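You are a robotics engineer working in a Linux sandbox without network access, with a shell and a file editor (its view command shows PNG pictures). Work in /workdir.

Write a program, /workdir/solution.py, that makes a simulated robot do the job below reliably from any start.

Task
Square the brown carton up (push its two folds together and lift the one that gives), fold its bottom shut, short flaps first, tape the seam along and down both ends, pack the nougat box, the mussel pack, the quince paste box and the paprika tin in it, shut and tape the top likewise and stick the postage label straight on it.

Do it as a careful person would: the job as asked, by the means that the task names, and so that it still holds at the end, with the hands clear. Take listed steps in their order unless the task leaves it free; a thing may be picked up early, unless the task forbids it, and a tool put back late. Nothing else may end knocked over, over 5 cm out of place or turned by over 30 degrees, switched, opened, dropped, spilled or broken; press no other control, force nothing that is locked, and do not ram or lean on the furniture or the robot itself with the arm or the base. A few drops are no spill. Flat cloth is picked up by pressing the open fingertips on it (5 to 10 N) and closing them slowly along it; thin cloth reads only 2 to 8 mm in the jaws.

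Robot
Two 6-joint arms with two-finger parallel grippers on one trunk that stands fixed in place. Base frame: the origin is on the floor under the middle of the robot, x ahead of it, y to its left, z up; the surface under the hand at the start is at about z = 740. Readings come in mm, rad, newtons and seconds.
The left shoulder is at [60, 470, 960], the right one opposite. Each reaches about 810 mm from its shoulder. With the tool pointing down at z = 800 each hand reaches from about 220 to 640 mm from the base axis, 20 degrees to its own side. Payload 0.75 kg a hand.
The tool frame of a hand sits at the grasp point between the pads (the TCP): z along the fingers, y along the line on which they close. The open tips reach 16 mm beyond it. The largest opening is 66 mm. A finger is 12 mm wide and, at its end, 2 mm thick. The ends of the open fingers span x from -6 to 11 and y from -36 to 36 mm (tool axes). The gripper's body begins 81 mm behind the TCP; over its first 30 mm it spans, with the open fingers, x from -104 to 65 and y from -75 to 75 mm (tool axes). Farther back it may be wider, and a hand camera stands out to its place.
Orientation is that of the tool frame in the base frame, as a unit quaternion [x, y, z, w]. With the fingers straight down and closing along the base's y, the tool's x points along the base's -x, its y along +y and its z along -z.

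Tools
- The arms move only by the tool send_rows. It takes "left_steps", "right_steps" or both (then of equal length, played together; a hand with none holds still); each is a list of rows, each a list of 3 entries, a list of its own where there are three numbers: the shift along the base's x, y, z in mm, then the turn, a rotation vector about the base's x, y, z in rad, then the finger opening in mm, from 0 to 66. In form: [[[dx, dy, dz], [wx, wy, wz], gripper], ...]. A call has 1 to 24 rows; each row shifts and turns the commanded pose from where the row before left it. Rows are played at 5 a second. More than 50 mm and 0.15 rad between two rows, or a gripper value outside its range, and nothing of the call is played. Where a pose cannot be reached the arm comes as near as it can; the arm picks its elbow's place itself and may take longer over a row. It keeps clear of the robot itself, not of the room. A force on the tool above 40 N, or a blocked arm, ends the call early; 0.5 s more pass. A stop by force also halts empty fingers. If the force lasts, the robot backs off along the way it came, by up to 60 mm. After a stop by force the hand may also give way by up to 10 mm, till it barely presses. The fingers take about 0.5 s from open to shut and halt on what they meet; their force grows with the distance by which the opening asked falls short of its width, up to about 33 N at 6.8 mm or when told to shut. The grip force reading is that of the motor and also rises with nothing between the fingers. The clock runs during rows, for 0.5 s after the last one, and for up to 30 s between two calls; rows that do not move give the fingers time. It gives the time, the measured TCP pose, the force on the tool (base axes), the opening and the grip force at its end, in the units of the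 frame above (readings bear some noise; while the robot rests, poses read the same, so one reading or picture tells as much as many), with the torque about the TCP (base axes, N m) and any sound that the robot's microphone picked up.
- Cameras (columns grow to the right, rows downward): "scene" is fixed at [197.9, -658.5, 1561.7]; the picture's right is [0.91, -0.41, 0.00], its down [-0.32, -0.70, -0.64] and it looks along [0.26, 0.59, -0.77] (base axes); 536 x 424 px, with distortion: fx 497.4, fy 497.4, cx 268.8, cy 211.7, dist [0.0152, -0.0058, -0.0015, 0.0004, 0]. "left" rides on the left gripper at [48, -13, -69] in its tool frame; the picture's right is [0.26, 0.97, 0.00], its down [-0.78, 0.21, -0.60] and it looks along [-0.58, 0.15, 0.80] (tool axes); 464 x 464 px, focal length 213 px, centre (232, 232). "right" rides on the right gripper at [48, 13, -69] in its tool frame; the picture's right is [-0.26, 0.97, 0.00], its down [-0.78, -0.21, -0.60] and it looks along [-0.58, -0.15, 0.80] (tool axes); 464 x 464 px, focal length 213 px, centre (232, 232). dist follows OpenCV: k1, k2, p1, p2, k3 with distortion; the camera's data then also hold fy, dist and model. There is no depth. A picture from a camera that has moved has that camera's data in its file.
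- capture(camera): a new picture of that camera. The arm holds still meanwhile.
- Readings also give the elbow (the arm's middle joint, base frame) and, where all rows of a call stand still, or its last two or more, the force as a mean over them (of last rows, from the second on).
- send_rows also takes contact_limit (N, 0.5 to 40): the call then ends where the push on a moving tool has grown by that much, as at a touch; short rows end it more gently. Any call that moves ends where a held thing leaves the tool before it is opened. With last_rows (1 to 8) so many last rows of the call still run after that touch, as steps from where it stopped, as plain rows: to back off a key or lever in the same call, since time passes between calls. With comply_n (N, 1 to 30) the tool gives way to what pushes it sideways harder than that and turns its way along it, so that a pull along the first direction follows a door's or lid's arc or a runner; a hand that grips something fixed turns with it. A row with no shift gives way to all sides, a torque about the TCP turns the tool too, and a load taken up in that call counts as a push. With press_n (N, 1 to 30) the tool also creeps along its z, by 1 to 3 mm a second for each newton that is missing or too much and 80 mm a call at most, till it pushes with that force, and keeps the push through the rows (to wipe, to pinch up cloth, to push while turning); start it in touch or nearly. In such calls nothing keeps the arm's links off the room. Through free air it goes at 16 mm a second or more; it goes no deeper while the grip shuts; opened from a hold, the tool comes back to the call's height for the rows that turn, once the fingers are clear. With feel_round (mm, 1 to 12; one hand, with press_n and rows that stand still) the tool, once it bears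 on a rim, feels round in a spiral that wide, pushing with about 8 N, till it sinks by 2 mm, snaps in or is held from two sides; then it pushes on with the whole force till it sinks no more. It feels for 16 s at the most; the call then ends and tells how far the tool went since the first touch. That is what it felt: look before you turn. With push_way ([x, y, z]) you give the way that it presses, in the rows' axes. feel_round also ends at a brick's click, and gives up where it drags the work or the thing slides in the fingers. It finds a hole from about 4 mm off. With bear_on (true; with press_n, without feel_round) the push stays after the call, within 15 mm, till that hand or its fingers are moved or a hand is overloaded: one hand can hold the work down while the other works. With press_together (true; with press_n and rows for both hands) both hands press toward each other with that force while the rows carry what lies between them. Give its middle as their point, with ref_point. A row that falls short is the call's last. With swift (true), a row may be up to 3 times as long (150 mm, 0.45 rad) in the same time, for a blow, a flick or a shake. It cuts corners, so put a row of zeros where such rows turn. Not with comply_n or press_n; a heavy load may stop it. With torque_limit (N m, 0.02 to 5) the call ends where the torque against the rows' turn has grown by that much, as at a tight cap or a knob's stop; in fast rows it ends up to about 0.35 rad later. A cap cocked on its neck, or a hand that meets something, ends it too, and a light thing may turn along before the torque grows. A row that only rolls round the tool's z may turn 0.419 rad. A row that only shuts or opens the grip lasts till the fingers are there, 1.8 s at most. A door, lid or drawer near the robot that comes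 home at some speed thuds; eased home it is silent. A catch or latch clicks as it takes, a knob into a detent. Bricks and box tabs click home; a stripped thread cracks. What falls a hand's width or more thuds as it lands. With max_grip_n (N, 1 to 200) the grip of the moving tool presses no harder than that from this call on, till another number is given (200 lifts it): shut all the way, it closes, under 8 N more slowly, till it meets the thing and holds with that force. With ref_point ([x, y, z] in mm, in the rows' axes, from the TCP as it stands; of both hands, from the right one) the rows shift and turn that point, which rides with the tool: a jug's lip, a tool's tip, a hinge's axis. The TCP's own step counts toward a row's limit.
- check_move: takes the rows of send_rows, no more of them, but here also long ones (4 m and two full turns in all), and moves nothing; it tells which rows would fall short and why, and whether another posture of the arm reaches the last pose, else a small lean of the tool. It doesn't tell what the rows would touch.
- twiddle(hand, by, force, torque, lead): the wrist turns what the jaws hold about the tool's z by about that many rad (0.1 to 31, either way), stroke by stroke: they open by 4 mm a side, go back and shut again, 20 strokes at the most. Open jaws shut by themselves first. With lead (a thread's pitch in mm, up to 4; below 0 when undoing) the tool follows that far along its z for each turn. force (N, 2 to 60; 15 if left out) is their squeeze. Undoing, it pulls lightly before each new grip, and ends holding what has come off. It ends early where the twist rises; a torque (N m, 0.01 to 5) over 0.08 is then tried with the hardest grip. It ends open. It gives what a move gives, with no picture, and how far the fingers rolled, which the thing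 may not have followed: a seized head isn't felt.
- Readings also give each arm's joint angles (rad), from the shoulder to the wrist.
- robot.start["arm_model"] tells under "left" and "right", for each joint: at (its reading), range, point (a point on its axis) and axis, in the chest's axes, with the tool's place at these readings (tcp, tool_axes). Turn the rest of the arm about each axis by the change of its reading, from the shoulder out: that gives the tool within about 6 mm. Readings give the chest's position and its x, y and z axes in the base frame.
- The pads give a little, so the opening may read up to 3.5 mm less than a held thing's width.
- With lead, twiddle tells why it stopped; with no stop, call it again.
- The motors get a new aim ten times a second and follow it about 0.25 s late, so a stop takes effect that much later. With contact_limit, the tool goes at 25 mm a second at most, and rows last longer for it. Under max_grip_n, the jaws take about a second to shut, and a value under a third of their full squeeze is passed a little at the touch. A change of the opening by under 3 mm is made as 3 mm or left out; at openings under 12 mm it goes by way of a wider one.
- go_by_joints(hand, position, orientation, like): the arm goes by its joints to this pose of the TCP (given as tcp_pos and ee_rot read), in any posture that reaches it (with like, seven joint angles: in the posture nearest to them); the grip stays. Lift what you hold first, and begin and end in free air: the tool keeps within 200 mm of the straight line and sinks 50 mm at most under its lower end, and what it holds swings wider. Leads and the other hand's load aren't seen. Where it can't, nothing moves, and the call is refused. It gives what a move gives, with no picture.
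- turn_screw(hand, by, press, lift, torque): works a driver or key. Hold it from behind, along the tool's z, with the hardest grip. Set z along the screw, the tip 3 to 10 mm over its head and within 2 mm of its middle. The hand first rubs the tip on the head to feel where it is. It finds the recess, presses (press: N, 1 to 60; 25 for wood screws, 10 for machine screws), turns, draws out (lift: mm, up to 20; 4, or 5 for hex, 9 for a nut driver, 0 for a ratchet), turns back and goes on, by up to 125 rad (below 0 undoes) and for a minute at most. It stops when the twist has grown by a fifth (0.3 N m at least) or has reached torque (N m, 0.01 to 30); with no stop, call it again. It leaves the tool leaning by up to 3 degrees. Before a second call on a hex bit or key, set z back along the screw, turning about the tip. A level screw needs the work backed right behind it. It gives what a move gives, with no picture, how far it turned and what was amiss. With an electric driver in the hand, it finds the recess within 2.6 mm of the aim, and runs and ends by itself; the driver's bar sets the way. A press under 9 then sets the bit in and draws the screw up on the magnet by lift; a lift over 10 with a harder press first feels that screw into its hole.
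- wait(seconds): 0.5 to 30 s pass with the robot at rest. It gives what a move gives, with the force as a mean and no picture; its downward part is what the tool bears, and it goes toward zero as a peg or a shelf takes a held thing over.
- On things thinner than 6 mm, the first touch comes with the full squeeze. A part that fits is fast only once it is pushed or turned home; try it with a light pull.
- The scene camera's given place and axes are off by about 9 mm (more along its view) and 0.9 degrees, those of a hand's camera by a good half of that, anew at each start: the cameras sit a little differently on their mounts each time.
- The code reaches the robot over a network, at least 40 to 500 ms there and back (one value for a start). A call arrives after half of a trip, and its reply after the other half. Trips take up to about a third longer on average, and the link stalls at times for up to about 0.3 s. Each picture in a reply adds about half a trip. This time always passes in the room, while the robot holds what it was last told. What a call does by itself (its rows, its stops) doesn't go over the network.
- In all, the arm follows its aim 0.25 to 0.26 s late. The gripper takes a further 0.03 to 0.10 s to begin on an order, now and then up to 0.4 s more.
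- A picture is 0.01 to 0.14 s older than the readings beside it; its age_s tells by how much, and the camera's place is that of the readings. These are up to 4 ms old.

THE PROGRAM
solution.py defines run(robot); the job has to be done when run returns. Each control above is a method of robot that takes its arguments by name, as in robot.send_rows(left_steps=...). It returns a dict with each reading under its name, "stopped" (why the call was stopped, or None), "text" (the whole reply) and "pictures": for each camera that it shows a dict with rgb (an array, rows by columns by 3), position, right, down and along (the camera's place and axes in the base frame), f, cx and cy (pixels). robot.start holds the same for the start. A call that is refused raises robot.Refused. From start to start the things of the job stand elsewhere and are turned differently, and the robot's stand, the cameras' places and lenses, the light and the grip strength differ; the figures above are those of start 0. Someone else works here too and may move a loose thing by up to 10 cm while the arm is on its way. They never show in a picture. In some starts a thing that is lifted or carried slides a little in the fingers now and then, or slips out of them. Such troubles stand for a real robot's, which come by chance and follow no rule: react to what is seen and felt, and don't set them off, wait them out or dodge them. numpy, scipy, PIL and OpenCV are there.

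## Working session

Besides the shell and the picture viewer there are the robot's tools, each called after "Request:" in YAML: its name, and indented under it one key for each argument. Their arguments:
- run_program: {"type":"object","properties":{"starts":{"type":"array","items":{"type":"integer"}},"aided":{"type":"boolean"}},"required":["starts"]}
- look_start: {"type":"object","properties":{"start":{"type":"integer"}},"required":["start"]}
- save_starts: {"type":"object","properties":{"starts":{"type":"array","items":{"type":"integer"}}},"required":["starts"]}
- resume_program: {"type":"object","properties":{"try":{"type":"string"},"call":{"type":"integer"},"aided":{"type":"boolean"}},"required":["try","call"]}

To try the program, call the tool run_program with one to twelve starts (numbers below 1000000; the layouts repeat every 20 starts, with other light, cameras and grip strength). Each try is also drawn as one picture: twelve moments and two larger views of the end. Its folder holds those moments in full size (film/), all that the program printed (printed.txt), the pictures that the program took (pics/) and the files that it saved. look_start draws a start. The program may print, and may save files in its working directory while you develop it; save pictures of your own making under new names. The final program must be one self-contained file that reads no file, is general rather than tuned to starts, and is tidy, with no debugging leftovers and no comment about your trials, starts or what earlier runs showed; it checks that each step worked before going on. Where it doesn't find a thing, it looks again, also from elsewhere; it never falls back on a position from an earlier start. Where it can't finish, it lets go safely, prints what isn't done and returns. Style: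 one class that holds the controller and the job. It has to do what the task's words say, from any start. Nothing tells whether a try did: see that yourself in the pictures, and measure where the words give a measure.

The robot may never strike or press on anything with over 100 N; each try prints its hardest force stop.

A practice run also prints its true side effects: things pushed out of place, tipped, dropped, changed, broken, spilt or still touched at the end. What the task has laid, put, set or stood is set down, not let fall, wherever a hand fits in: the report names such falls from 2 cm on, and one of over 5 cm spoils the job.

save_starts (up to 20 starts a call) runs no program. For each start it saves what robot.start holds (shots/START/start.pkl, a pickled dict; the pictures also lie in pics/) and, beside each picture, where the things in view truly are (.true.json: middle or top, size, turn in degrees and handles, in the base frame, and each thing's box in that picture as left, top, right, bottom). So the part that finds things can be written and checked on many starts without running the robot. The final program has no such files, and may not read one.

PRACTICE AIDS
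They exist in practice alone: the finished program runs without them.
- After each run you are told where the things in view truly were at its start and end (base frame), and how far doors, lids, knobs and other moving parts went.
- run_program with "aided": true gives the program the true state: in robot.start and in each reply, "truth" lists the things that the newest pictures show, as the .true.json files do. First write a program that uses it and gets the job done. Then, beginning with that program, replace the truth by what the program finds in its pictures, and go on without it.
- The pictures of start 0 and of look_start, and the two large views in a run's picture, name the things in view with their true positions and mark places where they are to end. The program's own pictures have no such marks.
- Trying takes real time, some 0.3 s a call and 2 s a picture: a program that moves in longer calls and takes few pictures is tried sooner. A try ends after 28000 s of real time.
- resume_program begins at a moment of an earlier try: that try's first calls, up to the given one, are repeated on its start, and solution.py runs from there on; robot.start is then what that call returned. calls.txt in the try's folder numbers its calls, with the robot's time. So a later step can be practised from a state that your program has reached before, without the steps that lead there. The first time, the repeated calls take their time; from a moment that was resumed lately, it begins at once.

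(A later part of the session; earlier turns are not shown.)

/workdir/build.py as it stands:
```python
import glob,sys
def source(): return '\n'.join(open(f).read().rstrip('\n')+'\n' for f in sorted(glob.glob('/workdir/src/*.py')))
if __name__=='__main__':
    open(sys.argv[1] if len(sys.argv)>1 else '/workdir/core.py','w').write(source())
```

```bash
cd /workdir && ls && cat solution.py && cat dev.py && cat st1.py
```

```text
__pycache__
an1.py
an2.py
an3.py
an4.py
an5.py
an6.py
an7.py
build.py
cam.py
core.py
dev.py
exp_buckle.py
fake.py
last.sh
lay.py
lib.py
mont.py
pics
runs
shots
solution.py
src
st1.py
start0
tr.py
v
exec(open('/workdir/dev.py').read()); exec(open('/workdir/st1.py').read())
def run(robot):
    d=Dev(robot,6); short3(d)
import sys, glob, pickle, time, traceback, os
sys.path.insert(0,'/workdir')
import build
exec(compile(build.source(),'/workdir/core.py','exec'))
open('/workdir/core.py','w').write(build.source())
np.set_printoptions(suppress=True,precision=2,linewidth=200)
DQS={4:{'right':[1.8,.8,-.7,-4.1,-.6,2.3],'left':[.6,.3,-.8,-3.0,1.8,.3]},6:{'right':[.3,-.8,1.2,.3,-2.1,-.6],'left':[.5,.5,-.7,-1.3,.3,-.5]}}
_log=None
def say(*a):
    global _log
    if _log is None: _log=open('log.txt','w')
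    print(*a,file=_log,flush=True)
I=lambda v:' '.join('%.0f'%x for x in np.ravel(v))
def carton_truth(truth,old=None):
    T={t['name'].replace('brown carton ',''):t for t in truth}
    ths=[T[n]['now'] if n[0] in 'lr' else 180-T[n]['now'] for n in T if n.endswith(' wall')]
    if not ths and old is None: return None
    th=ths[0] if ths else old.angle; e=vec(np.cos(np.radians(th)),0,np.sin(np.radians(th))); m=vec(e[2],0,-e[0])
    C={'front':-72.5*e-1.85*Z,'back':72.5*e+1.85*Z,'left':-105*X-1.85*m,'right':105*X+1.85*m}
    P,Q=[],[]
    for n,t in T.items():
        w=n.split()
        if n=='brown carton': P.append(C['front']);Q.append(t['centre'])
        elif n.endswith(' wall'): P.append(C[w[0]]);Q.append(t['centre'])
        elif n.endswith(' flap'): P.append(C[w[0]]+Y*(48.5 if w[0] in('front','back') else 45)*(1 if w[1]=='top' else -1));Q.append(t['pivot'])
    P,Q=np.array(P),np.array(Q,float)
    if len(P)<3: return None
    R=Rotation.align_vectors(Q-Q.mean(0),P-P.mean(0))[0].as_matrix(); c=Q.mean(0)-R@P.mean(0)
    F=np.zeros((2,4)) if old is None else old.flaps.copy(); seen=np.zeros((2,4),bool)
    for n,t in T.items():
        if n.endswith(' flap'): ij=int(n.split()[1]=='top'),'frbl'.index(n[0]); F[ij]=t['now']; seen[ij]=True
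    return Record(pos=c,rot=R,angle=th,flaps=F,seen=seen,res=np.abs(P@R.T+c-Q).max())
class Dev(Packer):
    verbose=True
    def __init__(s,robot,start=None):
        s.n=0; s.truth={}; s.last_truth=[]
        Packer.__init__(s,robot); s.take(robot.start)
        if start in DQS: s.offset={h:np.radians(DQS[start][h]) for h in SIDE}
        st=robot.start
        if st['t']>0:
            for f in sorted(glob.glob('/workdir/runs/*/ck_%.2f.pkl'%st['t']))[::-1]:
                d=pickle.load(open(f,'rb'))
                if 'now' in d and all(np.allclose(d['now'][h+'_tcp_pos'],st[h+'_tcp_pos'],atol=.5) for h in SIDE):
                    d.pop('now'); s.__dict__.update(d); say('loaded',f); break
            else: print('NO CHECKPOINT'); raise SystemExit
    def setup(s): pass
    def sync(s):
        for h in SIDE: s.by_joints(h,s.joints(h))
    def ck(s,name=''):
        s.call('wait',seconds=.5)
        d={k:v for k,v in s.__dict__.items() if k not in('robot',)}
        pickle.dump(d,open('ck_%.2f.pkl'%s.now['t'],'wb')); print('CK',name,s.n); say('CK',name,'call',s.n,'t',s.now['t'])
    def take(s,r):
        if r.get('truth'): s.last_truth=r['truth']
        for t in r.get('truth',[]): s.truth[t['name']]=t
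    def call(s,name,**kw):
        try: r=Packer.call(s,name,**kw)
        except s.robot.Refused as e: say('  REFUSED',name,e); raise
        s.n+=1
        if name=='capture': s.take(r)
        if r.get('stopped'): say('  STOPPED',r['stopped'][:110])
        for k in r:
            if 'heard' in k or 'out of reach' in k: say('  !',k[:30],r[k])
        return r
    def rep(s,*hs,tag=''):
        out=[]
        for h in hs:
            p,R=s.pose(h); pc,Rc=s.goal(h)
            out.append(f"{h[0]} {I(p)} e {I(p-pc)} F {I(s.force(h))}"+(f" gap {s.gap(h)}" if s.grip[h]<66 else ''))
        say(f"[{s.n}]",tag,' | '.join(out))
    def follow(s,paths,*a,**k):
        r=Packer.follow(s,paths,*a,**k)
        if s.verbose: s.rep(*paths)
        return r
    def state(s,*cams,tag=''):
        tr=[]
        for c in cams or ('scene',): s.call('capture',camera=c); tr+=s.last_truth
        k=carton_truth(tr,getattr(s,'k',None))
        if k is None: say('   no carton'); return s.k
        say('   ',tag,'th %.1f'%k.angle,'c',I(k.pos),'u',k.rot[:,0],'a',k.rot[:,1],' | '.join(' '.join('%.0f'%v if ok else '.' for v,ok in zip(*r)) for r in zip(k.flaps,k.seen)))
        s.k=k; s.world.update(carton_boxes(k)); return k
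    def true_world(s):
        for n,t in s.truth.items():
            if 'size' in t and 'centre' in t and 'carton' not in n and 'label'!=n[-5:]: s.world[n]=box(t['centre'],t['size'],spin(Z,t['yaw']))
    def world6(s):
        s.true_world()
        s.world['leaflet']=box((770,-180,873),(193,420,265)); s.world['basin']=box((770,225,800),(220,310,120))
        s.world.pop('red tape gun',0); s.world.update(gun_boxes(vec(459,-477,777),np.eye(3))); s.world['gun board']=box((459,-477,744),(330,150,8))
def square(d):
    d.world6(); k=d.state(); u=unit(k.rot[:,0]*[1,1,0]); d.verbose=False
    for h in SIDE: d.by_joints(h,inverse(h,vec(350,-200*SIDE[h],1000),frame(-Z,x=-X)))
    c0=k.pos*[1,1,0]+753*Z; c1=vec(405,-165,753)
    ps=lambda s,f: c0+(c1-c0)*f+s*(spin(Z,-90-12*f)@X)
    S={}
    for h,s in (('left',-110),('right',70)):
        t,az,ro=grid([5,20,35,45],np.arange(0,360,30),np.arange(0,360,45))
        R=(frame(tilted(t,az),x=-X)@spin(Z,ro))[:,None]; P=np.array([ps(s,0)+50*Z,ps(s,0),ps(s,1)])-R@TIP
        b=S[h]=d.choose(h,P,R,cost=t/20,opening=0,touch=('table','carton'))
        d.travel(h,b.q[0],grip=0)
    d.settle(*SIDE)
    d.together({h:(b.pos[1]-6*Z,b.rot[1]) for h,b in S.items()},5)
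    d.together({h:(b.pos[2]-6*Z,b.rot[1]) for h,b in S.items()},8)
    d.together({h:(b.pos[2]+60*Z,b.rot[1]) for h,b in S.items()},4)
    k=d.state(); u=unit(k.rot[:,0]*[1,1,0]); A=(k.pos-u*177.5)*[1,1,0]+740*Z; C=A+355*u
    def side(h,p,t):
        w=u*-SIDE[h]; R=frame(w*np.sin(np.radians(t))-Z*np.cos(np.radians(t)),x=-w); return p-R@vec(-6,0,16),R
    L=lambda p,t=27:side('left',p,t); R=lambda p,t=30:side('right',p,t)
    for h,(p,r) in (('left',L(A-14*u+45*Z)),('right',R(C+10*u+45*Z))):
        b=d.choose(h,p[None,None],r,least=-50); d.travel(h,b.q[0],grip=66)
    d.settle(*SIDE); d.verbose=True
    d.together({'left':L(A-14*u+0*Z),'right':R(C+10*u+9*Z)},6); d.settle('right',tolerance=.8)
    A=A-12*u; C=C-12*u
    d.glide('right',*R(C-14*u+9*Z),step=5)
    def arc(th,push,move,drop=0,r=145): th=np.radians(th); c=vec(210+r*np.cos(th),r*np.sin(th)); c*=1-push/norm(c); return A+u*(move+c[0])+Z*(c[1]+4-drop)
    d.glide('right',*R(arc(9,20,0)),step=5)
    d.glide('right',*R(arc(14,28,0)),step=4); d.state()
    for th,push,move,tl,tr,drop in ((28,18,0,27,28,0),(42,10,10,32,25,0),(55,6,30,38,22,2),(70,4,55,44,20,12),(85,2,70,50,20,22),(102,0,75,55,20,22)):
        d.together({'left':L(A+u*move+(12*np.sin(np.radians(tl))+2)*Z,tl),'right':R(arc(th,push,move,drop),tr)},5)
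    d.state()
    for th,drop in ((85,25),(70,25),(50,20)):
        d.together({'left':L(A+u*72+12*Z,52),'right':R(arc(th,0,75,drop),20)},6); d.state()
    d.together({'left':L(A+u*10+100*Z,45),'right':R(arc(50,-25,75)+60*Z,20)},5); d.state()
    d.ck('open')
def moved(k,R,about_pt,shift=0):
    return changed(k,pos=about_pt+R@(k.pos-about_pt)+shift,rot=R@k.rot)
def pinch_options(k,end,index,offs,gammas,betas,depth=8):
    f=flap(k,end,index); o,g,b,fl=grid(offs,gammas,betas,[0,180])
    z0=-f.way*np.cos(np.radians(g))[:,None]+f.along*np.sin(np.radians(g))[:,None]
    R=spin(f.along,b)@frame(z0,y=f.out)@spin(Z,fl)
    P=f.hinge+(spin(f.along,b)@(f.way*(FLAP-depth)+f.out*BOARD/2))+o[:,None]*f.along
    return P,R,o,g,b
def stand(d):
    k=d.state(); d.verbose=False
    d.travel('left',inverse('left',vec(380,150,1050),frame(tilted(20,-60),x=-X)))
    f=flap(k,BOTTOM,BACK); u=k.rot[:,0]
    P,R,o,g,b=pinch_options(k,BOTTOM,BACK,[-60,-40,-20,0],[-15,0,15,30,45,60],[0,10,20,30,40])
    # carton path
    target=k.pos*[1,1,0]+vec(0,40,0); target[0]=400
    def at(phi,lift):
        kk=moved(k,spin(-u,phi),k.pos); pts=np.array([flap(kk,TOP,i).hinge+FLAP*flap(kk,TOP,i).way for i in (FRONT,BACK)])
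        e=pts[0]; kk.pos=kk.pos+(TABLE+lift-e[2])*Z; return kk,e-kk.pos*0
    kend,_=at(90,0); kend.pos[:2]=target[:2]; fe=flap(kend,TOP,FRONT); edge=fe.hinge+FLAP*fe.way
    path=[]
    for phi in (0,15,30,45,60,70,80,90):
        kk=moved(kend,spin(-u,phi-90),edge); w=max(1-phi/60,0); k0=moved(kend,spin(-u,-90),edge)
        kk.pos=kk.pos+(k.pos-k0.pos)*w+Z*(12 if 0<phi<60 else 0); path.append(kk)
    p0=f.hinge+f.way*(FLAP-8)+f.out*2+o[:,None]*f.along; PP=[p0-50*R[...,2],p0];RR=[R,R]
    for kk in path:
        T=kk.rot@k.rot.T; ff=flap(kk,BOTTOM,BACK); un=spin(ff.along,-b*min(1,len(PP)/4-.5))
        p=(P-k.pos)@T.T+kk.pos; PP.append(ff.hinge+np.einsum('nij,nj->ni',un,p-ff.hinge)); RR.append(un@T@R)
    PP=np.stack(PP,1);RR=np.stack(RR,1)
    best=d.choose('right',PP,RR,cost=np.abs(b)/20+np.abs(g)/40,opening=45,ignore=('carton',),least=10)
    i=best.index; say('opt',o[i],g[i],b[i],best.room,best.score,best.q[[0,1,-1]])
    d.travel('right',best.q[0],grip=55); d.settle('right'); d.verbose=True
    d.glide('right',best.pos[1],best.rot[1]); d.set_grip('right',0); d.state()
    for j0,j in ((2,4),(5,6),(7,8),(9,9)):
        d.glide('right',best.pos[j0:j+1],best.rot[j0:j+1]); d.state(); say('   want',I(path[j-2].pos),path[j-2].rot[:,1])
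    d.ck('stood')
def overbend(d):
    k=d.state(); d.verbose=False
    P,R,o,g,b=pinch_options(k,BOTTOM,FRONT,[-70,-50,-30,-10,10],[0,20,35,50,60],[0],depth=10)
    f0=flap(k,BOTTOM,FRONT); b0=flap(k,BOTTOM,BACK)
    def shear(th):
        kk=changed(k,angle=th); return flap(kk,BOTTOM,FRONT).hinge-f0.hinge, flap(kk,BOTTOM,BACK).hinge-b0.hinge
    PP=np.stack([P-50*R[...,2],P],1)
    best=d.choose('left',PP,R[:,None],cost=np.abs(g)/40,opening=30,touch=('carton flap 00',),least=3); i=best.index
    say('opt',o[i],g[i],best.room,best.q)
    d.travel('left',best.q[0],grip=30); d.settle('left'); d.verbose=True
    d.glide('left',best.pos[1]); d.set_grip('left',0); d.state()
    G={h:d.goal(h) for h in SIDE}
    def go(t0,t1):
        ths=np.linspace(t0,t1,int(abs(t1-t0)/5)+2)[1:]; S=np.array([shear(t) for t in ths])
        d.follow({h:d.solve(h,G[h][0]+S[:,j],np.broadcast_to(G[h][1],(len(ths),3,3))) for j,h in enumerate(SIDE)})
    go(k.angle,90); d.state(); d.ck('90')
    last=90
    for top in (110,125,135):
        go(last,top); d.state(); go(top,top-35); last=top-35
        d.set_grip('left',40); d.state(tag='free'); d.call('wait',seconds=5); kk=d.state(tag='5s'); d.set_grip('left',0)
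    d.ck('bent')
def overbend2(d):
    k=d.state(); f=flap(k,BOTTOM,BACK); d.set_grip('right',14); p,R=d.goal('right'); d.glide('right',p-72*f.along,spin(f.out,50*np.sign(np.cross(f.out,R[:,2])@f.along))@R); d.set_grip('right',0)
    k=d.state(); G=d.goal('right'); u=k.rot[:,0]; say(G)
    def off(th): kk=changed(k,angle=th); return flap(kk,BOTTOM,BACK).hinge-flap(kk,BOTTOM,FRONT).hinge
    def go(t0,t1):
        ths=np.linspace(t0,t1,int(abs(t1-t0)/5)+2)[1:]; S=np.array([off(t)-off(k.angle) for t in ths])
        q=d.solve('right',G[0]+S,np.broadcast_to(G[1],(len(ths),3,3))); say('room',d.clearance('right',q,ignore=('carton',)).min()); d.follow({'right':q})
    last=k.angle
    for top in (108,120,130):
        go(last,top); d.state(); go(top,top-32); last=top-32
        d.set_grip('left',50); d.state(tag='free'); d.call('wait',seconds=5); kk=d.state(tag='5s'); d.set_grip('left',0)
    d.ck('bent')
def standing(pos,yaw,angle,up=-1,flaps=None):
    u=spin(Z,yaw)@X
    return Record(pos=np.array(pos,float),rot=np.column_stack([u,up*Z,np.cross(u,up*Z)]),angle=angle,flaps=np.zeros((2,4)) if flaps is None else flaps)
def carry(k,G,kk):
    T=kk.rot@k.rot.T; return wall(kk,BACK).middle+T@(G[0]-wall(k,BACK).middle),T@G[1]
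def overbend3(d):
    if hasattr(d.robot,'check_move'):
      for h,way in (('left',vec(.5,-.85,0)),('left',vec(.9,-.3,-.3))):
        p,R=d.sent[h]; w0=p-HAND*R[:,2]-shoulder(h); rows=[np.round(unit(way)*572-w0,1)]+[np.round(unit(way)*3,2)]*12
        r=d.robot.check_move(left_steps=[[x.tolist(),[0,0,0],66] for x in rows]); say(r['text'][:400])
    k=d.state(); f=flap(k,BOTTOM,BACK); d.set_grip('right',14); p,R=d.goal('right'); d.glide('right',p-40*f.along,spin(f.out,40*np.sign(np.cross(f.out,R[:,2])@f.along))@R); d.set_grip('right',0)
    k=d.state(); G=d.goal('right'); d.verbose=False
    T=vec(390,-30,890)
    def at(th,gap=0):
        yaw=-90-np.degrees(np.arctan2(145*np.sin(np.radians(th)),210+145*np.cos(np.radians(th))))
        kk=standing((0,0,k.pos[2]),yaw,th); w=wall(kk,LEFT); c=w.middle+w.along*47+w.out*(BOARD+gap); kk.pos[:2]+=(T-c)[:2]; return kk
    def go(t0,t1,gap=0):
        ths=np.linspace(t0,t1,int(abs(t1-t0)/6)+2); ps=[carry(k,G,at(t,gap*(i==len(ths)-1))) for i,t in enumerate(ths)]
        d.glide('right',np.array([p for p,_ in ps]),np.array([r for _,r in ps]))
    d.travel('left',inverse('left',vec(380,150,1000),frame(tilted(55,-90),x=Z)),grip=0,ignore=('carton',))
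    d.glide('right',*carry(k,G,at(40,20))); d.state()
    R=frame(tilted(62,-95),x=Z); d.glide('left',T-R@TIP,R); d.settle('left'); d.verbose=True
    last=40
    for top in (115,128,140,150):
        go(last,top); kk=d.state(); d.rep('left'); go(top,top-58); last=top-58; kk=d.state(tag='free')
        if kk.angle>86: break
    d.ck('bent')
def overbend4(d):
    k=d.state(); G=d.goal('right'); d.verbose=False
    p0,R0=d.goal('left')
    def at(th):
        kk=changed(k,angle=th); kk.pos=kk.pos+(wall(k,BACK).middle-wall(kk,BACK).middle); return kk
    def back(): d.glide('left',p0+vec(15,45,10))
    back(); d.state(tag='free')
    A0=wall(k,LEFT); A0=A0.middle+72.5*A0.along
    for top in (145,):
        d.glide('left',p0)
        ps=[]
        for th in np.linspace(90,top+8,10):
            yaw=-90-np.degrees(np.arctan2(145*np.sin(np.radians(th)),210+145*np.cos(np.radians(th))))
            kk=standing((0,0,k.pos[2]),yaw+5,th); w=wall(kk,LEFT); kk.pos[:2]+=(A0-w.middle-72.5*w.along)[:2]; ps.append(carry(k,G,kk))
        P,R=np.array([p for p,_ in ps]),np.array([r for _,r in ps])
        d.glide('right',P,R); d.state(); d.rep(*SIDE); d.glide('right',P[::-1],R[::-1]); back(); kk=d.state(tag='free')
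    d.ck('bent')
    d.glide('left',p0+vec(15,90,90)); d.glide('right',*carry(kk,d.goal('right'),standing((380,-150,kk.pos[2]),-90,kk.angle))); kk=d.state() if d.now['t']!=d.robot.start['t'] else standing((380,-150,862),-90,90)
    def tip(a,r,i=LEFT): f=flap(kk,BOTTOM,i,a); return f.hinge+r*f.way+(BOARD+3)*f.out
    w=wall(kk,LEFT); last=-15
    R=frame(tilted(38,-90),x=Z); d.travel('left',inverse('left',tip(-15,45)-R@TIP,R),ignore=('carton',))
    for top in (60,90,115):
        d.glide('left',[tip(a,45)-R@TIP for a in np.linspace(last,top,8)]); d.state(); d.rep(*SIDE); last=top-65
        d.glide('left',[tip(a,45)-R@TIP for a in np.linspace(top,last,6)]); d.state(tag='free'); d.rep(*SIDE)
def tip_pose(point,normal,R,gap=0):
    corners=np.array([(x,y*(gap/2+2),0) for x in (-6,7) for y in (-1,1)])
    return point-R@TIP+normal*np.max(-(normal@R)@corners.T,-1)[...,None]
def fold_plan(d,h,k,end,i,angles,r=50,side=0,tilts=(0,10,20,30,45,55),opening=0):
    f=flap(k,end,i,0); az0=heading(-f.out)
    t,az,ro=grid(tilts,az0+np.array([-60,-30,0,30,60]),np.arange(0,360,45))
    R=frame(tilted(t,az),x=f.out)@spin(Z,ro); P=[]
    for a in angles:
        f=flap(k,end,i,a); P.append(tip_pose(f.hinge+r*f.way+BOARD*f.out+side*f.along,f.out,R))
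    P=np.stack(P,1); P=np.concatenate([P[:,:1]+40*Z,P],1)
    b=d.choose(h,P,R[:,None],cost=np.abs(t-25)/20+np.abs(az-az0)/60,opening=opening,ignore=(f'carton flap {end}{i}','arm'),touch=('carton wall',),want=12,least=0)
    say(h,'fold',t[b.index],az[b.index]-az0,ro[b.index],'room %.0f'%b.room); return b
def shorts(d):
    k=d.state(); d.verbose=False; p,R=d.goal('left'); d.glide('left',p+vec(15,90,90))
    yaw=heading(k.rot[:,0]); d.glide('right',*carry(k,d.goal('right'),standing((390,-130,k.pos[2]-2),-100,k.angle)))
    d.set_grip('right',30); p,R=d.goal('right'); d.glide('right',p-60*R[:,2]); k=d.state() if d.now['t']!=d.robot.start['t'] else standing((390,-130,862),-100,62)
    d.ck('free')
    sq=changed(k,angle=90); d.world.update(carton_boxes(sq)); A=[-45,-20,0,20,40,60,75,90,105]
    B={h:fold_plan(d,h,sq,BOTTOM,i,A) for h,i in (('left',LEFT),('right',RIGHT))}; d.world.update(carton_boxes(k))
    for h in SIDE: d.travel(h,B[h].q[0],grip=0)
    d.verbose=True
    def go(js): d.follow({h:d.line(h,B[h].pos[js],step=12) for h in SIDE}); d.state()
    for js in ([1,2,3],[4],[5],[6],[7,8]): go(js)
    d.ck('shorts')
    for js in ([9],[8,7],[6,5],[4,3]): go(js)
    d.ck('released')
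def short1(d):
    d.n=89; k=d.state(); d.verbose=False; p,R=d.goal('left'); d.glide('left',p+vec(15,90,90)); d.sync()
    G=d.pose('right'); kk=standing((390,-130,k.pos[2]-4),-100,k.angle); d.glide('right',*carry(k,G,kk)); d.settle('right')
    k=d.state() if d.now['t']!=d.robot.start['t'] else kk
    d.ck('held')
    sq=changed(k,angle=90); sq.pos=sq.pos+wall(k,BACK).middle-wall(sq,BACK).middle; d.world.update(carton_boxes(sq)); A=[-45,-20,0,15,30,45,60,75,90,105]
    B=fold_plan(d,'left',sq,BOTTOM,LEFT,A,r=55,side=-38); d.world.update(carton_boxes(k))
    d.travel('left',B.q[0],grip=0); d.settle('left')
    d.verbose=True
    def go(js): d.glide('left',B.pos[js],step=12); d.state()
    for js in ([1,2,3],[4],[5],[6],[7],[8,9]): go(js)
    d.ck('short')
    for js in ([10],[9,8],[7,6],[5,4,3]): go(js)
    d.ck('released')
def pinch_fold(d,h,k,end,i,top=48,deep=(90,),depth=16):
    f=flap(k,end,i,0); axis=np.cross(f.way,-f.out)
    o,g,fl=grid([-20,0,20],[-30,-15,0,15,30],[0,180])
    R0=frame(-f.way*np.cos(np.radians(g))[:,None]+f.along*np.sin(np.radians(g))[:,None],y=f.out)@spin(Z,fl)
    p0=f.way*(FLAP-depth)+f.out*BOARD/2+o[:,None]*f.along
    A=np.arange(0,top+1,12.); P=[f.hinge+p0-45*R0[...,2]]+[f.hinge+p0@spin(axis,a).T for a in A]; R=[R0]+[spin(axis,a)@R0 for a in A]
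    b=d.choose(h,np.stack(P,1),np.stack(R,1),cost=np.abs(g)/30+np.abs(o)/30,opening=20,ignore=(f'carton flap {end}{i}',),want=12,least=0)
    say('pinch',o[b.index],g[b.index],fl[b.index],'room %.0f'%b.room); return b,axis
def short2(d):
    d.n=96; k=d.state(); d.verbose=False
    d.travel('left',inverse('left',vec(330,250,1000),frame(tilted(20,-50),x=-X)),ignore=('carton',))
    kk=standing((0,0,k.pos[2]),-153,k.angle); kk.pos[:2]+=(vec(290,-140,0)-wall(kk,RIGHT).middle)[:2]; d.glide('right',*carry(k,d.goal('right'),kk))
    d.set_grip('right',30); p,R=d.goal('right'); d.glide('right',p-70*R[:,2]); k=d.state() if d.now['t']!=d.robot.start['t'] else kk; d.ck('free')
    d.world.update(carton_boxes(changed(k,angle=k.angle)))
    sq=changed(k,angle=90,rot=spin(k.rot[:,1],90-k.angle)@k.rot); sq.pos=sq.pos+wall(k,RIGHT).middle-wall(sq,RIGHT).middle
    say(wall(k,RIGHT).out,wall(sq,RIGHT).out); d.world.update(carton_boxes(sq))
    b,axis=pinch_fold(d,'right',sq,BOTTOM,RIGHT); d.world.update(carton_boxes(k))
    d.travel('right',b.q[0],grip=30); d.settle('right'); d.verbose=True
    d.glide('right',b.pos[1]); d.set_grip('right',0); d.state(); d.ck('pinched')
    for j in range(2,6): d.glide('right',b.pos[j],b.rot[j]); d.state()
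    d.ck('48')
    p,R=d.goal('right'); f=flap(sq,BOTTOM,RIGHT,48); s=np.sign(R[:,1]@f.out)
    for a,lean,gap,r in ((52,40,22,44),(58,25,44,46),(65,5,66,48),(78,-5,66,50),(90,-5,66,50),(105,-5,66,50),(80,-5,66,50),(55,-5,66,50),(20,-5,66,50)):
        f=flap(sq,BOTTOM,RIGHT,a); Rr=spin(axis,lean-48)@R; t=f.hinge+r*f.way+BOARD*f.out+((p-f.hinge)@f.along)*f.along
        d.glide('right',t-Rr@vec(0,s*gap/2,16),Rr,grip=gap,step=8)
        if a>=65 or a==55 or a==20: d.state()
    d.shift('right',vec(0,-40,80)); d.state(); d.ck('one')
def fold(d,h,k,end,i,to=90,top=50,depth=12,stay=False,watch=False):
    a0=k.flaps[end,i]; f=flap(k,end,i); f0=flap(k,end,i,0); axis=np.cross(f.way,-f.out)
    o,g,fl=grid([-60,-40,-20,0,20,40,60] if i%2==0 else [-20,0,20],[-45,-30,-15,0,15,30,45],[0,180])
    R0=frame(-f.way*np.cos(np.radians(g))[:,None]+f.along*np.sin(np.radians(g))[:,None],y=f.out)@spin(Z,fl)
    p0=f.way*(FLAP-depth)+f.out*BOARD/2+o[:,None]*f.along
    A=np.linspace(0,top-a0,5); P=[f.hinge+p0-40*R0[...,2]]+[f.hinge+p0@spin(axis,a).T for a in A]; R=[R0]+[spin(axis,a)@R0 for a in A]
    ft=flap(k,end,i,top); rt=FLAP-depth-14
    x0=rt*np.sin(np.radians(top)); z0=rt*np.cos(np.radians(top))+2
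    tip=P[5]+R[5]@TIP+ft.out*1.5; sg=(R[5][...,1]@ft.out)[:,None]
    for part,gap,back in ((.3,14,6),(.6,30,20),(1,48,38)):
        x=x0+8*part; z1=x/np.tan(np.radians(to))+BOARD; Rr=spin(axis,-back)@R[5]
        P.append(tip-f0.out*(x-x0)+f0.way*(z1-z0)*part-Rr@TIP-sg*Rr[...,1]*gap/2); R.append(Rr)
    b=d.choose(h,np.stack(P,1),np.stack(R,1),cost=np.abs(g)/30+np.abs(o)/40,opening=20,ignore=(f'carton flap {end}{i}',),touch=('carton wall',),want=12,least=-25)
    say('pinch',o[b.index],g[b.index],fl[b.index],'room %.0f'%b.room); d.verbose=False
    d.travel(h,b.q[0],grip=30); d.settle(h); d.verbose=True
    d.glide(h,b.pos[1]); d.set_grip(h,0)
    d.glide(h,b.pos[2:6],b.rot[2:6]); d.state()
    for j,gap in ((6,14),(7,30),(8,48)):
        d.glide(h,b.pos[j],b.rot[j],grip=gap,step=5)
        if watch or j==8: d.state()
    if stay: return b
    d.shift(h,60*Z-8*f0.out,step=8); d.verbose=False; d.shift(h,50*Z); return d.state(tag='free')
def short3(d):
    k=d.state(); k=fold(d,'right',k,BOTTOM,RIGHT,to=100,watch=True); d.ck('one')
def st(d,guess=None,**kw):
    k=d.state(**kw)
    if d.now['t']==d.robot.start['t'] and guess is not None: d.k=k=guess; d.world.update(carton_boxes(k))
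    return k
def move_by_flap(d,k,xy,yaw,end=BOTTOM,i=BACK):
    P,R,o,g,b=pinch_options(k,end,i,[-40,-20,0,20,40],[-45,-30,-15,0,15,30,45],[0],depth=12)
    kk=moved(k,spin(Z,wrap(yaw-heading(k.rot[:,0]),360)),k.pos,vec(*xy,k.pos[2])-k.pos); T=kk.rot@k.rot.T; P1=(P-k.pos)@T.T+kk.pos; R1=T@R
    d.verbose=False
    b=d.choose('right',np.stack([P-40*R[...,2],P,P1,P1-40*R1[...,2]],1),np.stack([R,R,R1,R1],1),cost=np.abs(g)/30+np.abs(o)/30,opening=30,ignore=('carton',))
    d.travel('right',b.q[0],grip=30); d.settle('right'); d.glide('right',b.pos[1]); d.set_grip('right',0)
    d.glide('right',[b.pos[1]+6*Z,b.pos[2]+6*Z,b.pos[2]],b.rot[[1,2,2]]); d.set_grip('right',30); d.glide('right',b.pos[3]); return st(d,kk)
def short3(d):
    k=d.state(); k=move_by_flap(d,k,(380,-150),180); d.ck('placed'); k=fold(d,'right',k,BOTTOM,RIGHT,to=100,watch=True); d.ck('one')
    k=fold(d,'right',k,BOTTOM,LEFT,to=120,watch=True); d.ck('two')
```

```bash
cd /workdir && cat src/00_head.py src/10_math.py src/15_carton.py
```

```text
"""Squares up a flat carton, shuts and tapes its bottom, packs it, seals it and labels it.

Lengths are in mm and poses are true poses in the base frame: the joint readings plus
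offsets that the program finds from its own pictures.
"""
import itertools
from types import SimpleNamespace as Record

import cv2
import numpy as np
from scipy.optimize import least_squares
from scipy.sparse.csgraph import dijkstra
from scipy.spatial.transform import Rotation

X, Y, Z = np.eye(3)
SIDE = {"left": -1.0, "right": 1.0}
OTHER = {"left": "right", "right": "left"}
TABLE = 740.0

# The arms.
LOW = np.array([-3.054, -1.815, 0.035, -3.054, -1.832, -3.054])
HIGH = np.array([3.054, 1.221, 3.106, 3.054, 2.199, 3.054])
UPPER_ARM, ELBOW_BEND, FOREARM, HAND = np.hypot(300, 60), np.arctan2(60, 300), 300.0, 199.7
JOINT_COST = np.array([1.5, 1.5, 1.2, 0.6, 0.7, 0.5])
TIP = np.array([0.0, 0.0, 16.0])
OPEN = 66.0


# The carton: its inner size, its flaps and its board. Walls go front, right, back, left; ends go bottom, top.
LENGTH, WIDTH, FLAP, BOARD = 210.0, 145.0, 73.0, 3.7
FRONT, RIGHT, BACK, LEFT = range(4)
BOTTOM, TOP = range(2)
HINGE = (48.5, 45.0, 48.5, 45.0)

def vec(*values):
    return np.array(values, float)


def norm(v):
    return np.linalg.norm(v, axis=-1)


def unit(v):
    v = np.asarray(v, float)
    return v / norm(v)[..., None]


def wrap(angle, period=2 * np.pi):
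    return (angle + period / 2) % period - period / 2


def turn(rotvec):
    rotvec = np.asarray(rotvec, float)
    return Rotation.from_rotvec(rotvec.reshape(-1, 3)).as_matrix().reshape(rotvec.shape + (3,))


def spin(axis, degrees):
    return turn(np.radians(degrees)[..., None] * unit(axis))


def rotvec(rot):
    return Rotation.from_matrix(rot.reshape(-1, 3, 3)).as_rotvec().reshape(rot.shape[:-1])


def heading(v):
    return np.degrees(np.arctan2(v[1], v[0]))


def frame(z, x=None, y=None):
    """The rotation with this z axis and its x (or y) axis as near as can be to the one given."""
    z = unit(z)
    x = np.cross(y, z) if x is None else np.asarray(x, float)
    x = unit(x - z * (x * z).sum(-1, keepdims=True))
    return np.stack([x, np.cross(z, x), z + 0 * x], -1)


def about(axis, angle):
    """Rotations about a coordinate axis (0, 1 or 2), for an array of angles in rad."""
    rot = np.zeros(np.shape(angle) + (3, 3))
    i, j = (axis + 1) % 3, (axis + 2) % 3
    rot[..., axis, axis] = 1
    rot[..., i, i] = rot[..., j, j] = np.cos(angle)
    rot[..., j, i] = np.sin(angle)
    rot[..., i, j] = -rot[..., j, i]
    return rot


def shoulder(hand):
    return vec(60, -470 * SIDE[hand], 960)


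def links(hand, q):
    """Elbow, wrist, TCP and tool rotation for joint angles q (any number of them at once)."""
    s = SIDE[hand]
    base = about(2, s * q[..., 0])
    elbow = shoulder(hand) + UPPER_ARM * (base @ about(1, q[..., 1] + ELBOW_BEND))[..., 2]
    fore = base @ about(1, q[..., 1] + q[..., 2])
    wrist = elbow + FOREARM * fore[..., 2]
    rot = fore @ about(2, s * q[..., 3]) @ about(1, q[..., 4]) @ about(2, s * q[..., 5])
    return elbow, wrist, wrist + HAND * rot[..., 2], rot


def forward(hand, q):
    return links(hand, q)[2:]


def inverse(hand, pos, rot, flipped=False):
    """Joint angles for tool poses, NaN where the pose is too far."""
    s = SIDE[hand]
    w = pos - HAND * rot[..., 2] - shoulder(hand)
    cos = ((w * w).sum(-1) - UPPER_ARM ** 2 - FOREARM ** 2) / (2 * UPPER_ARM * FOREARM)
    bend = np.arccos(np.clip(cos, -1, 1))
    q1 = np.arctan2(w[..., 1], w[..., 0])
    q2 = (np.arctan2(np.hypot(w[..., 0], w[..., 1]), w[..., 2]) - ELBOW_BEND
          - np.arctan2(FOREARM * np.sin(bend), UPPER_ARM + FOREARM * np.cos(bend)))
    q3 = bend + ELBOW_BEND
    m = np.swapaxes(about(2, q1) @ about(1, q2 + q3), -1, -2) @ rot
    q4 = wrap(s * np.arctan2(m[..., 1, 2], m[..., 0, 2]) + np.pi * flipped)
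    q5 = np.arccos(np.clip(m[..., 2, 2], -1, 1)) * (-1 if flipped else 1)
    q6 = wrap(s * np.arctan2(m[..., 2, 1], -m[..., 2, 0]) + np.pi * flipped)
    q = np.stack([s * q1, q2, q3, q4, q5, q6], -1)
    return np.where(np.abs(cos)[..., None] <= 1, q, np.nan)


def joint_drag(hand, q):
    """How far each joint sags under the arm's weight, and how far its friction makes it trail (rad)."""
    elbow, wrist, _, rot = links(hand, q)
    lever = 0.35 * elbow + 0.65 * wrist + 32 * rot[:, 2] - shoulder(hand)
    weight = np.hypot(lever[0], lever[1]) / 400
    return vec(0, 26 * weight, 4, 0, 1, 0) / 1000, vec(3.6, 7.5 + 13 * weight, 7.2, 3.6, 4.5, 4.3) / 1000


def between(start, end, count):
    """Poses after start up to end, in count even steps."""
    part = np.arange(1, count + 1)[:, None] / count
    swing = rotvec(end[1] @ start[1].T)
    return start[0] + part * (end[0] - start[0]), turn(part * swing) @ start[1]


def box(centre, size, rot=None, corner=0.0):
    """A box whose edges along its z are rounded by corner."""
    return Record(centre=np.array(centre, float), half=np.array(size, float) / 2,
                  rot=np.eye(3) if rot is None else rot, corner=corner)


def box_distance(b, points):
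    def outside(s, t):
        return np.hypot(np.maximum(s, 0), np.maximum(t, 0)) + np.minimum(np.maximum(s, t), 0)

    d = np.abs((points - b.centre) @ b.rot) - b.half
    return outside(outside(d[..., 0] + b.corner, d[..., 1] + b.corner) - b.corner, d[..., 2])


def gun_boxes(pos, rot):
    """The tape gun's roll, handle and head; its x points from the handle to the roller."""
    parts = {"gun roll": ((35, 9, 0), (108, 108, 58), 54), "gun handle": ((-87, -18, -3), (134, 24, 34), 0),
             "gun head": ((112, -30, 0), (84, 66, 58), 20)}
    return {name: box(pos + rot @ vec(*at), size, rot, corner) for name, (at, size, corner) in parts.items()}


def fill(b, radius):
    """Balls (x, y, z, radius) that roughly fill a box."""
    radius = min(radius, max(b.half.min(), 5.0))
    spans = np.maximum(b.half - radius, 0)
    axes = [np.linspace(-s, s, int(np.ceil(s / radius * 1.2)) + 1) for s in spans]
    points = np.array(list(itertools.product(*axes))) @ b.rot.T + b.centre
    return np.column_stack([points, np.full(len(points), radius)])


def hand_balls(hand, opening):
    """Balls that fill the fingers, and balls that fill the rest of the hand, in the tool frame."""
    fingers, body = [], []
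    for side in (-1, 1):
        for z in (15, 6, -4, -15, -27, -40):
            radius, half = 1 + (16 - z) * 0.197, 5 + (16 - z) * 0.41
            fingers += [(x * (half - radius), side * (opening / 2 + radius), z, radius) for x in (-1, 0, 1)]
        body += [(x, side * (opening / 2 + 12), -64, 14) for x in (-9, 9)]
        body += [(-95, side * 15, -107, 10), (-95, side * 15, -133, 10)]
    body += [(x, y, -91, 12) for x in (-24, 14) for y in np.linspace(-64, 64, 7)]
    body += [(x, 13 * SIDE[hand], -84, 16) for x in (34, 51)]
    body += [(x, 0, -120, 25) for x in (-45, -78)]
    body += [(0, 0, z, 35) for z in (-120, -155, -190, -220)]
    return np.array(fingers, float), np.array(body, float)


def tilted(tilt, azimuth):
    """The direction that leans from straight down by tilt toward azimuth (degrees)."""
    t, a = np.radians(np.broadcast_arrays(tilt, azimuth))
    return np.stack([np.sin(t) * np.cos(a), np.sin(t) * np.sin(a), -np.cos(t)], -1)


def grid(*axes):
    return [values.ravel() for values in np.meshgrid(*axes, indexing="ij")]


def changed(record, **changes):
    return Record(**{**vars(record), **changes})


def wall(carton, index):
    """A wall's inner middle, its direction round the carton, its outward normal and its length.

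    The carton's x runs along the front wall and its y from the bottom to the top; its angle is
    that of the fold between the front and the left wall, near 0 when flat and 90 when square.
    """
    u, axis, n = carton.rot.T
    e = u * np.cos(np.radians(carton.angle)) + n * np.sin(np.radians(carton.angle))
    along, middle, length = [(u, -e * WIDTH, LENGTH), (e, u * LENGTH, WIDTH),
                             (-u, e * WIDTH, LENGTH), (-e, -u * LENGTH, WIDTH)][index]
    return Record(middle=carton.pos + middle / 2, along=along, out=np.cross(axis, along), length=length)


def flap(carton, end, index, angle=None):
    """A flap's hinge, the way from there to its edge and its outward normal, folded in by angle."""
    w, up = wall(carton, index), carton.rot[:, 1] * (2 * end - 1)
    angle = np.radians(carton.flaps[end, index] if angle is None else angle)
    return Record(hinge=w.middle + HINGE[index] * up, along=w.along, length=w.length - 4,
                  way=up * np.cos(angle) - w.out * np.sin(angle), out=w.out * np.cos(angle) + up * np.sin(angle))


def carton_boxes(carton):
    boxes = {}
    for index in range(4):
        w = wall(carton, index)
        boxes[f"carton wall {index}"] = box(w.middle + w.out * BOARD / 2, (w.length, 2 * HINGE[index], BOARD),
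                                            frame(w.out, x=w.along))
        for end in (BOTTOM, TOP):
            f = flap(carton, end, index)
            boxes[f"carton flap {end}{index}"] = box(f.hinge + f.way * FLAP / 2 + f.out * BOARD / 2,
                                                     (f.length, FLAP, BOARD), frame(f.out, x=f.along))
    return boxes
```

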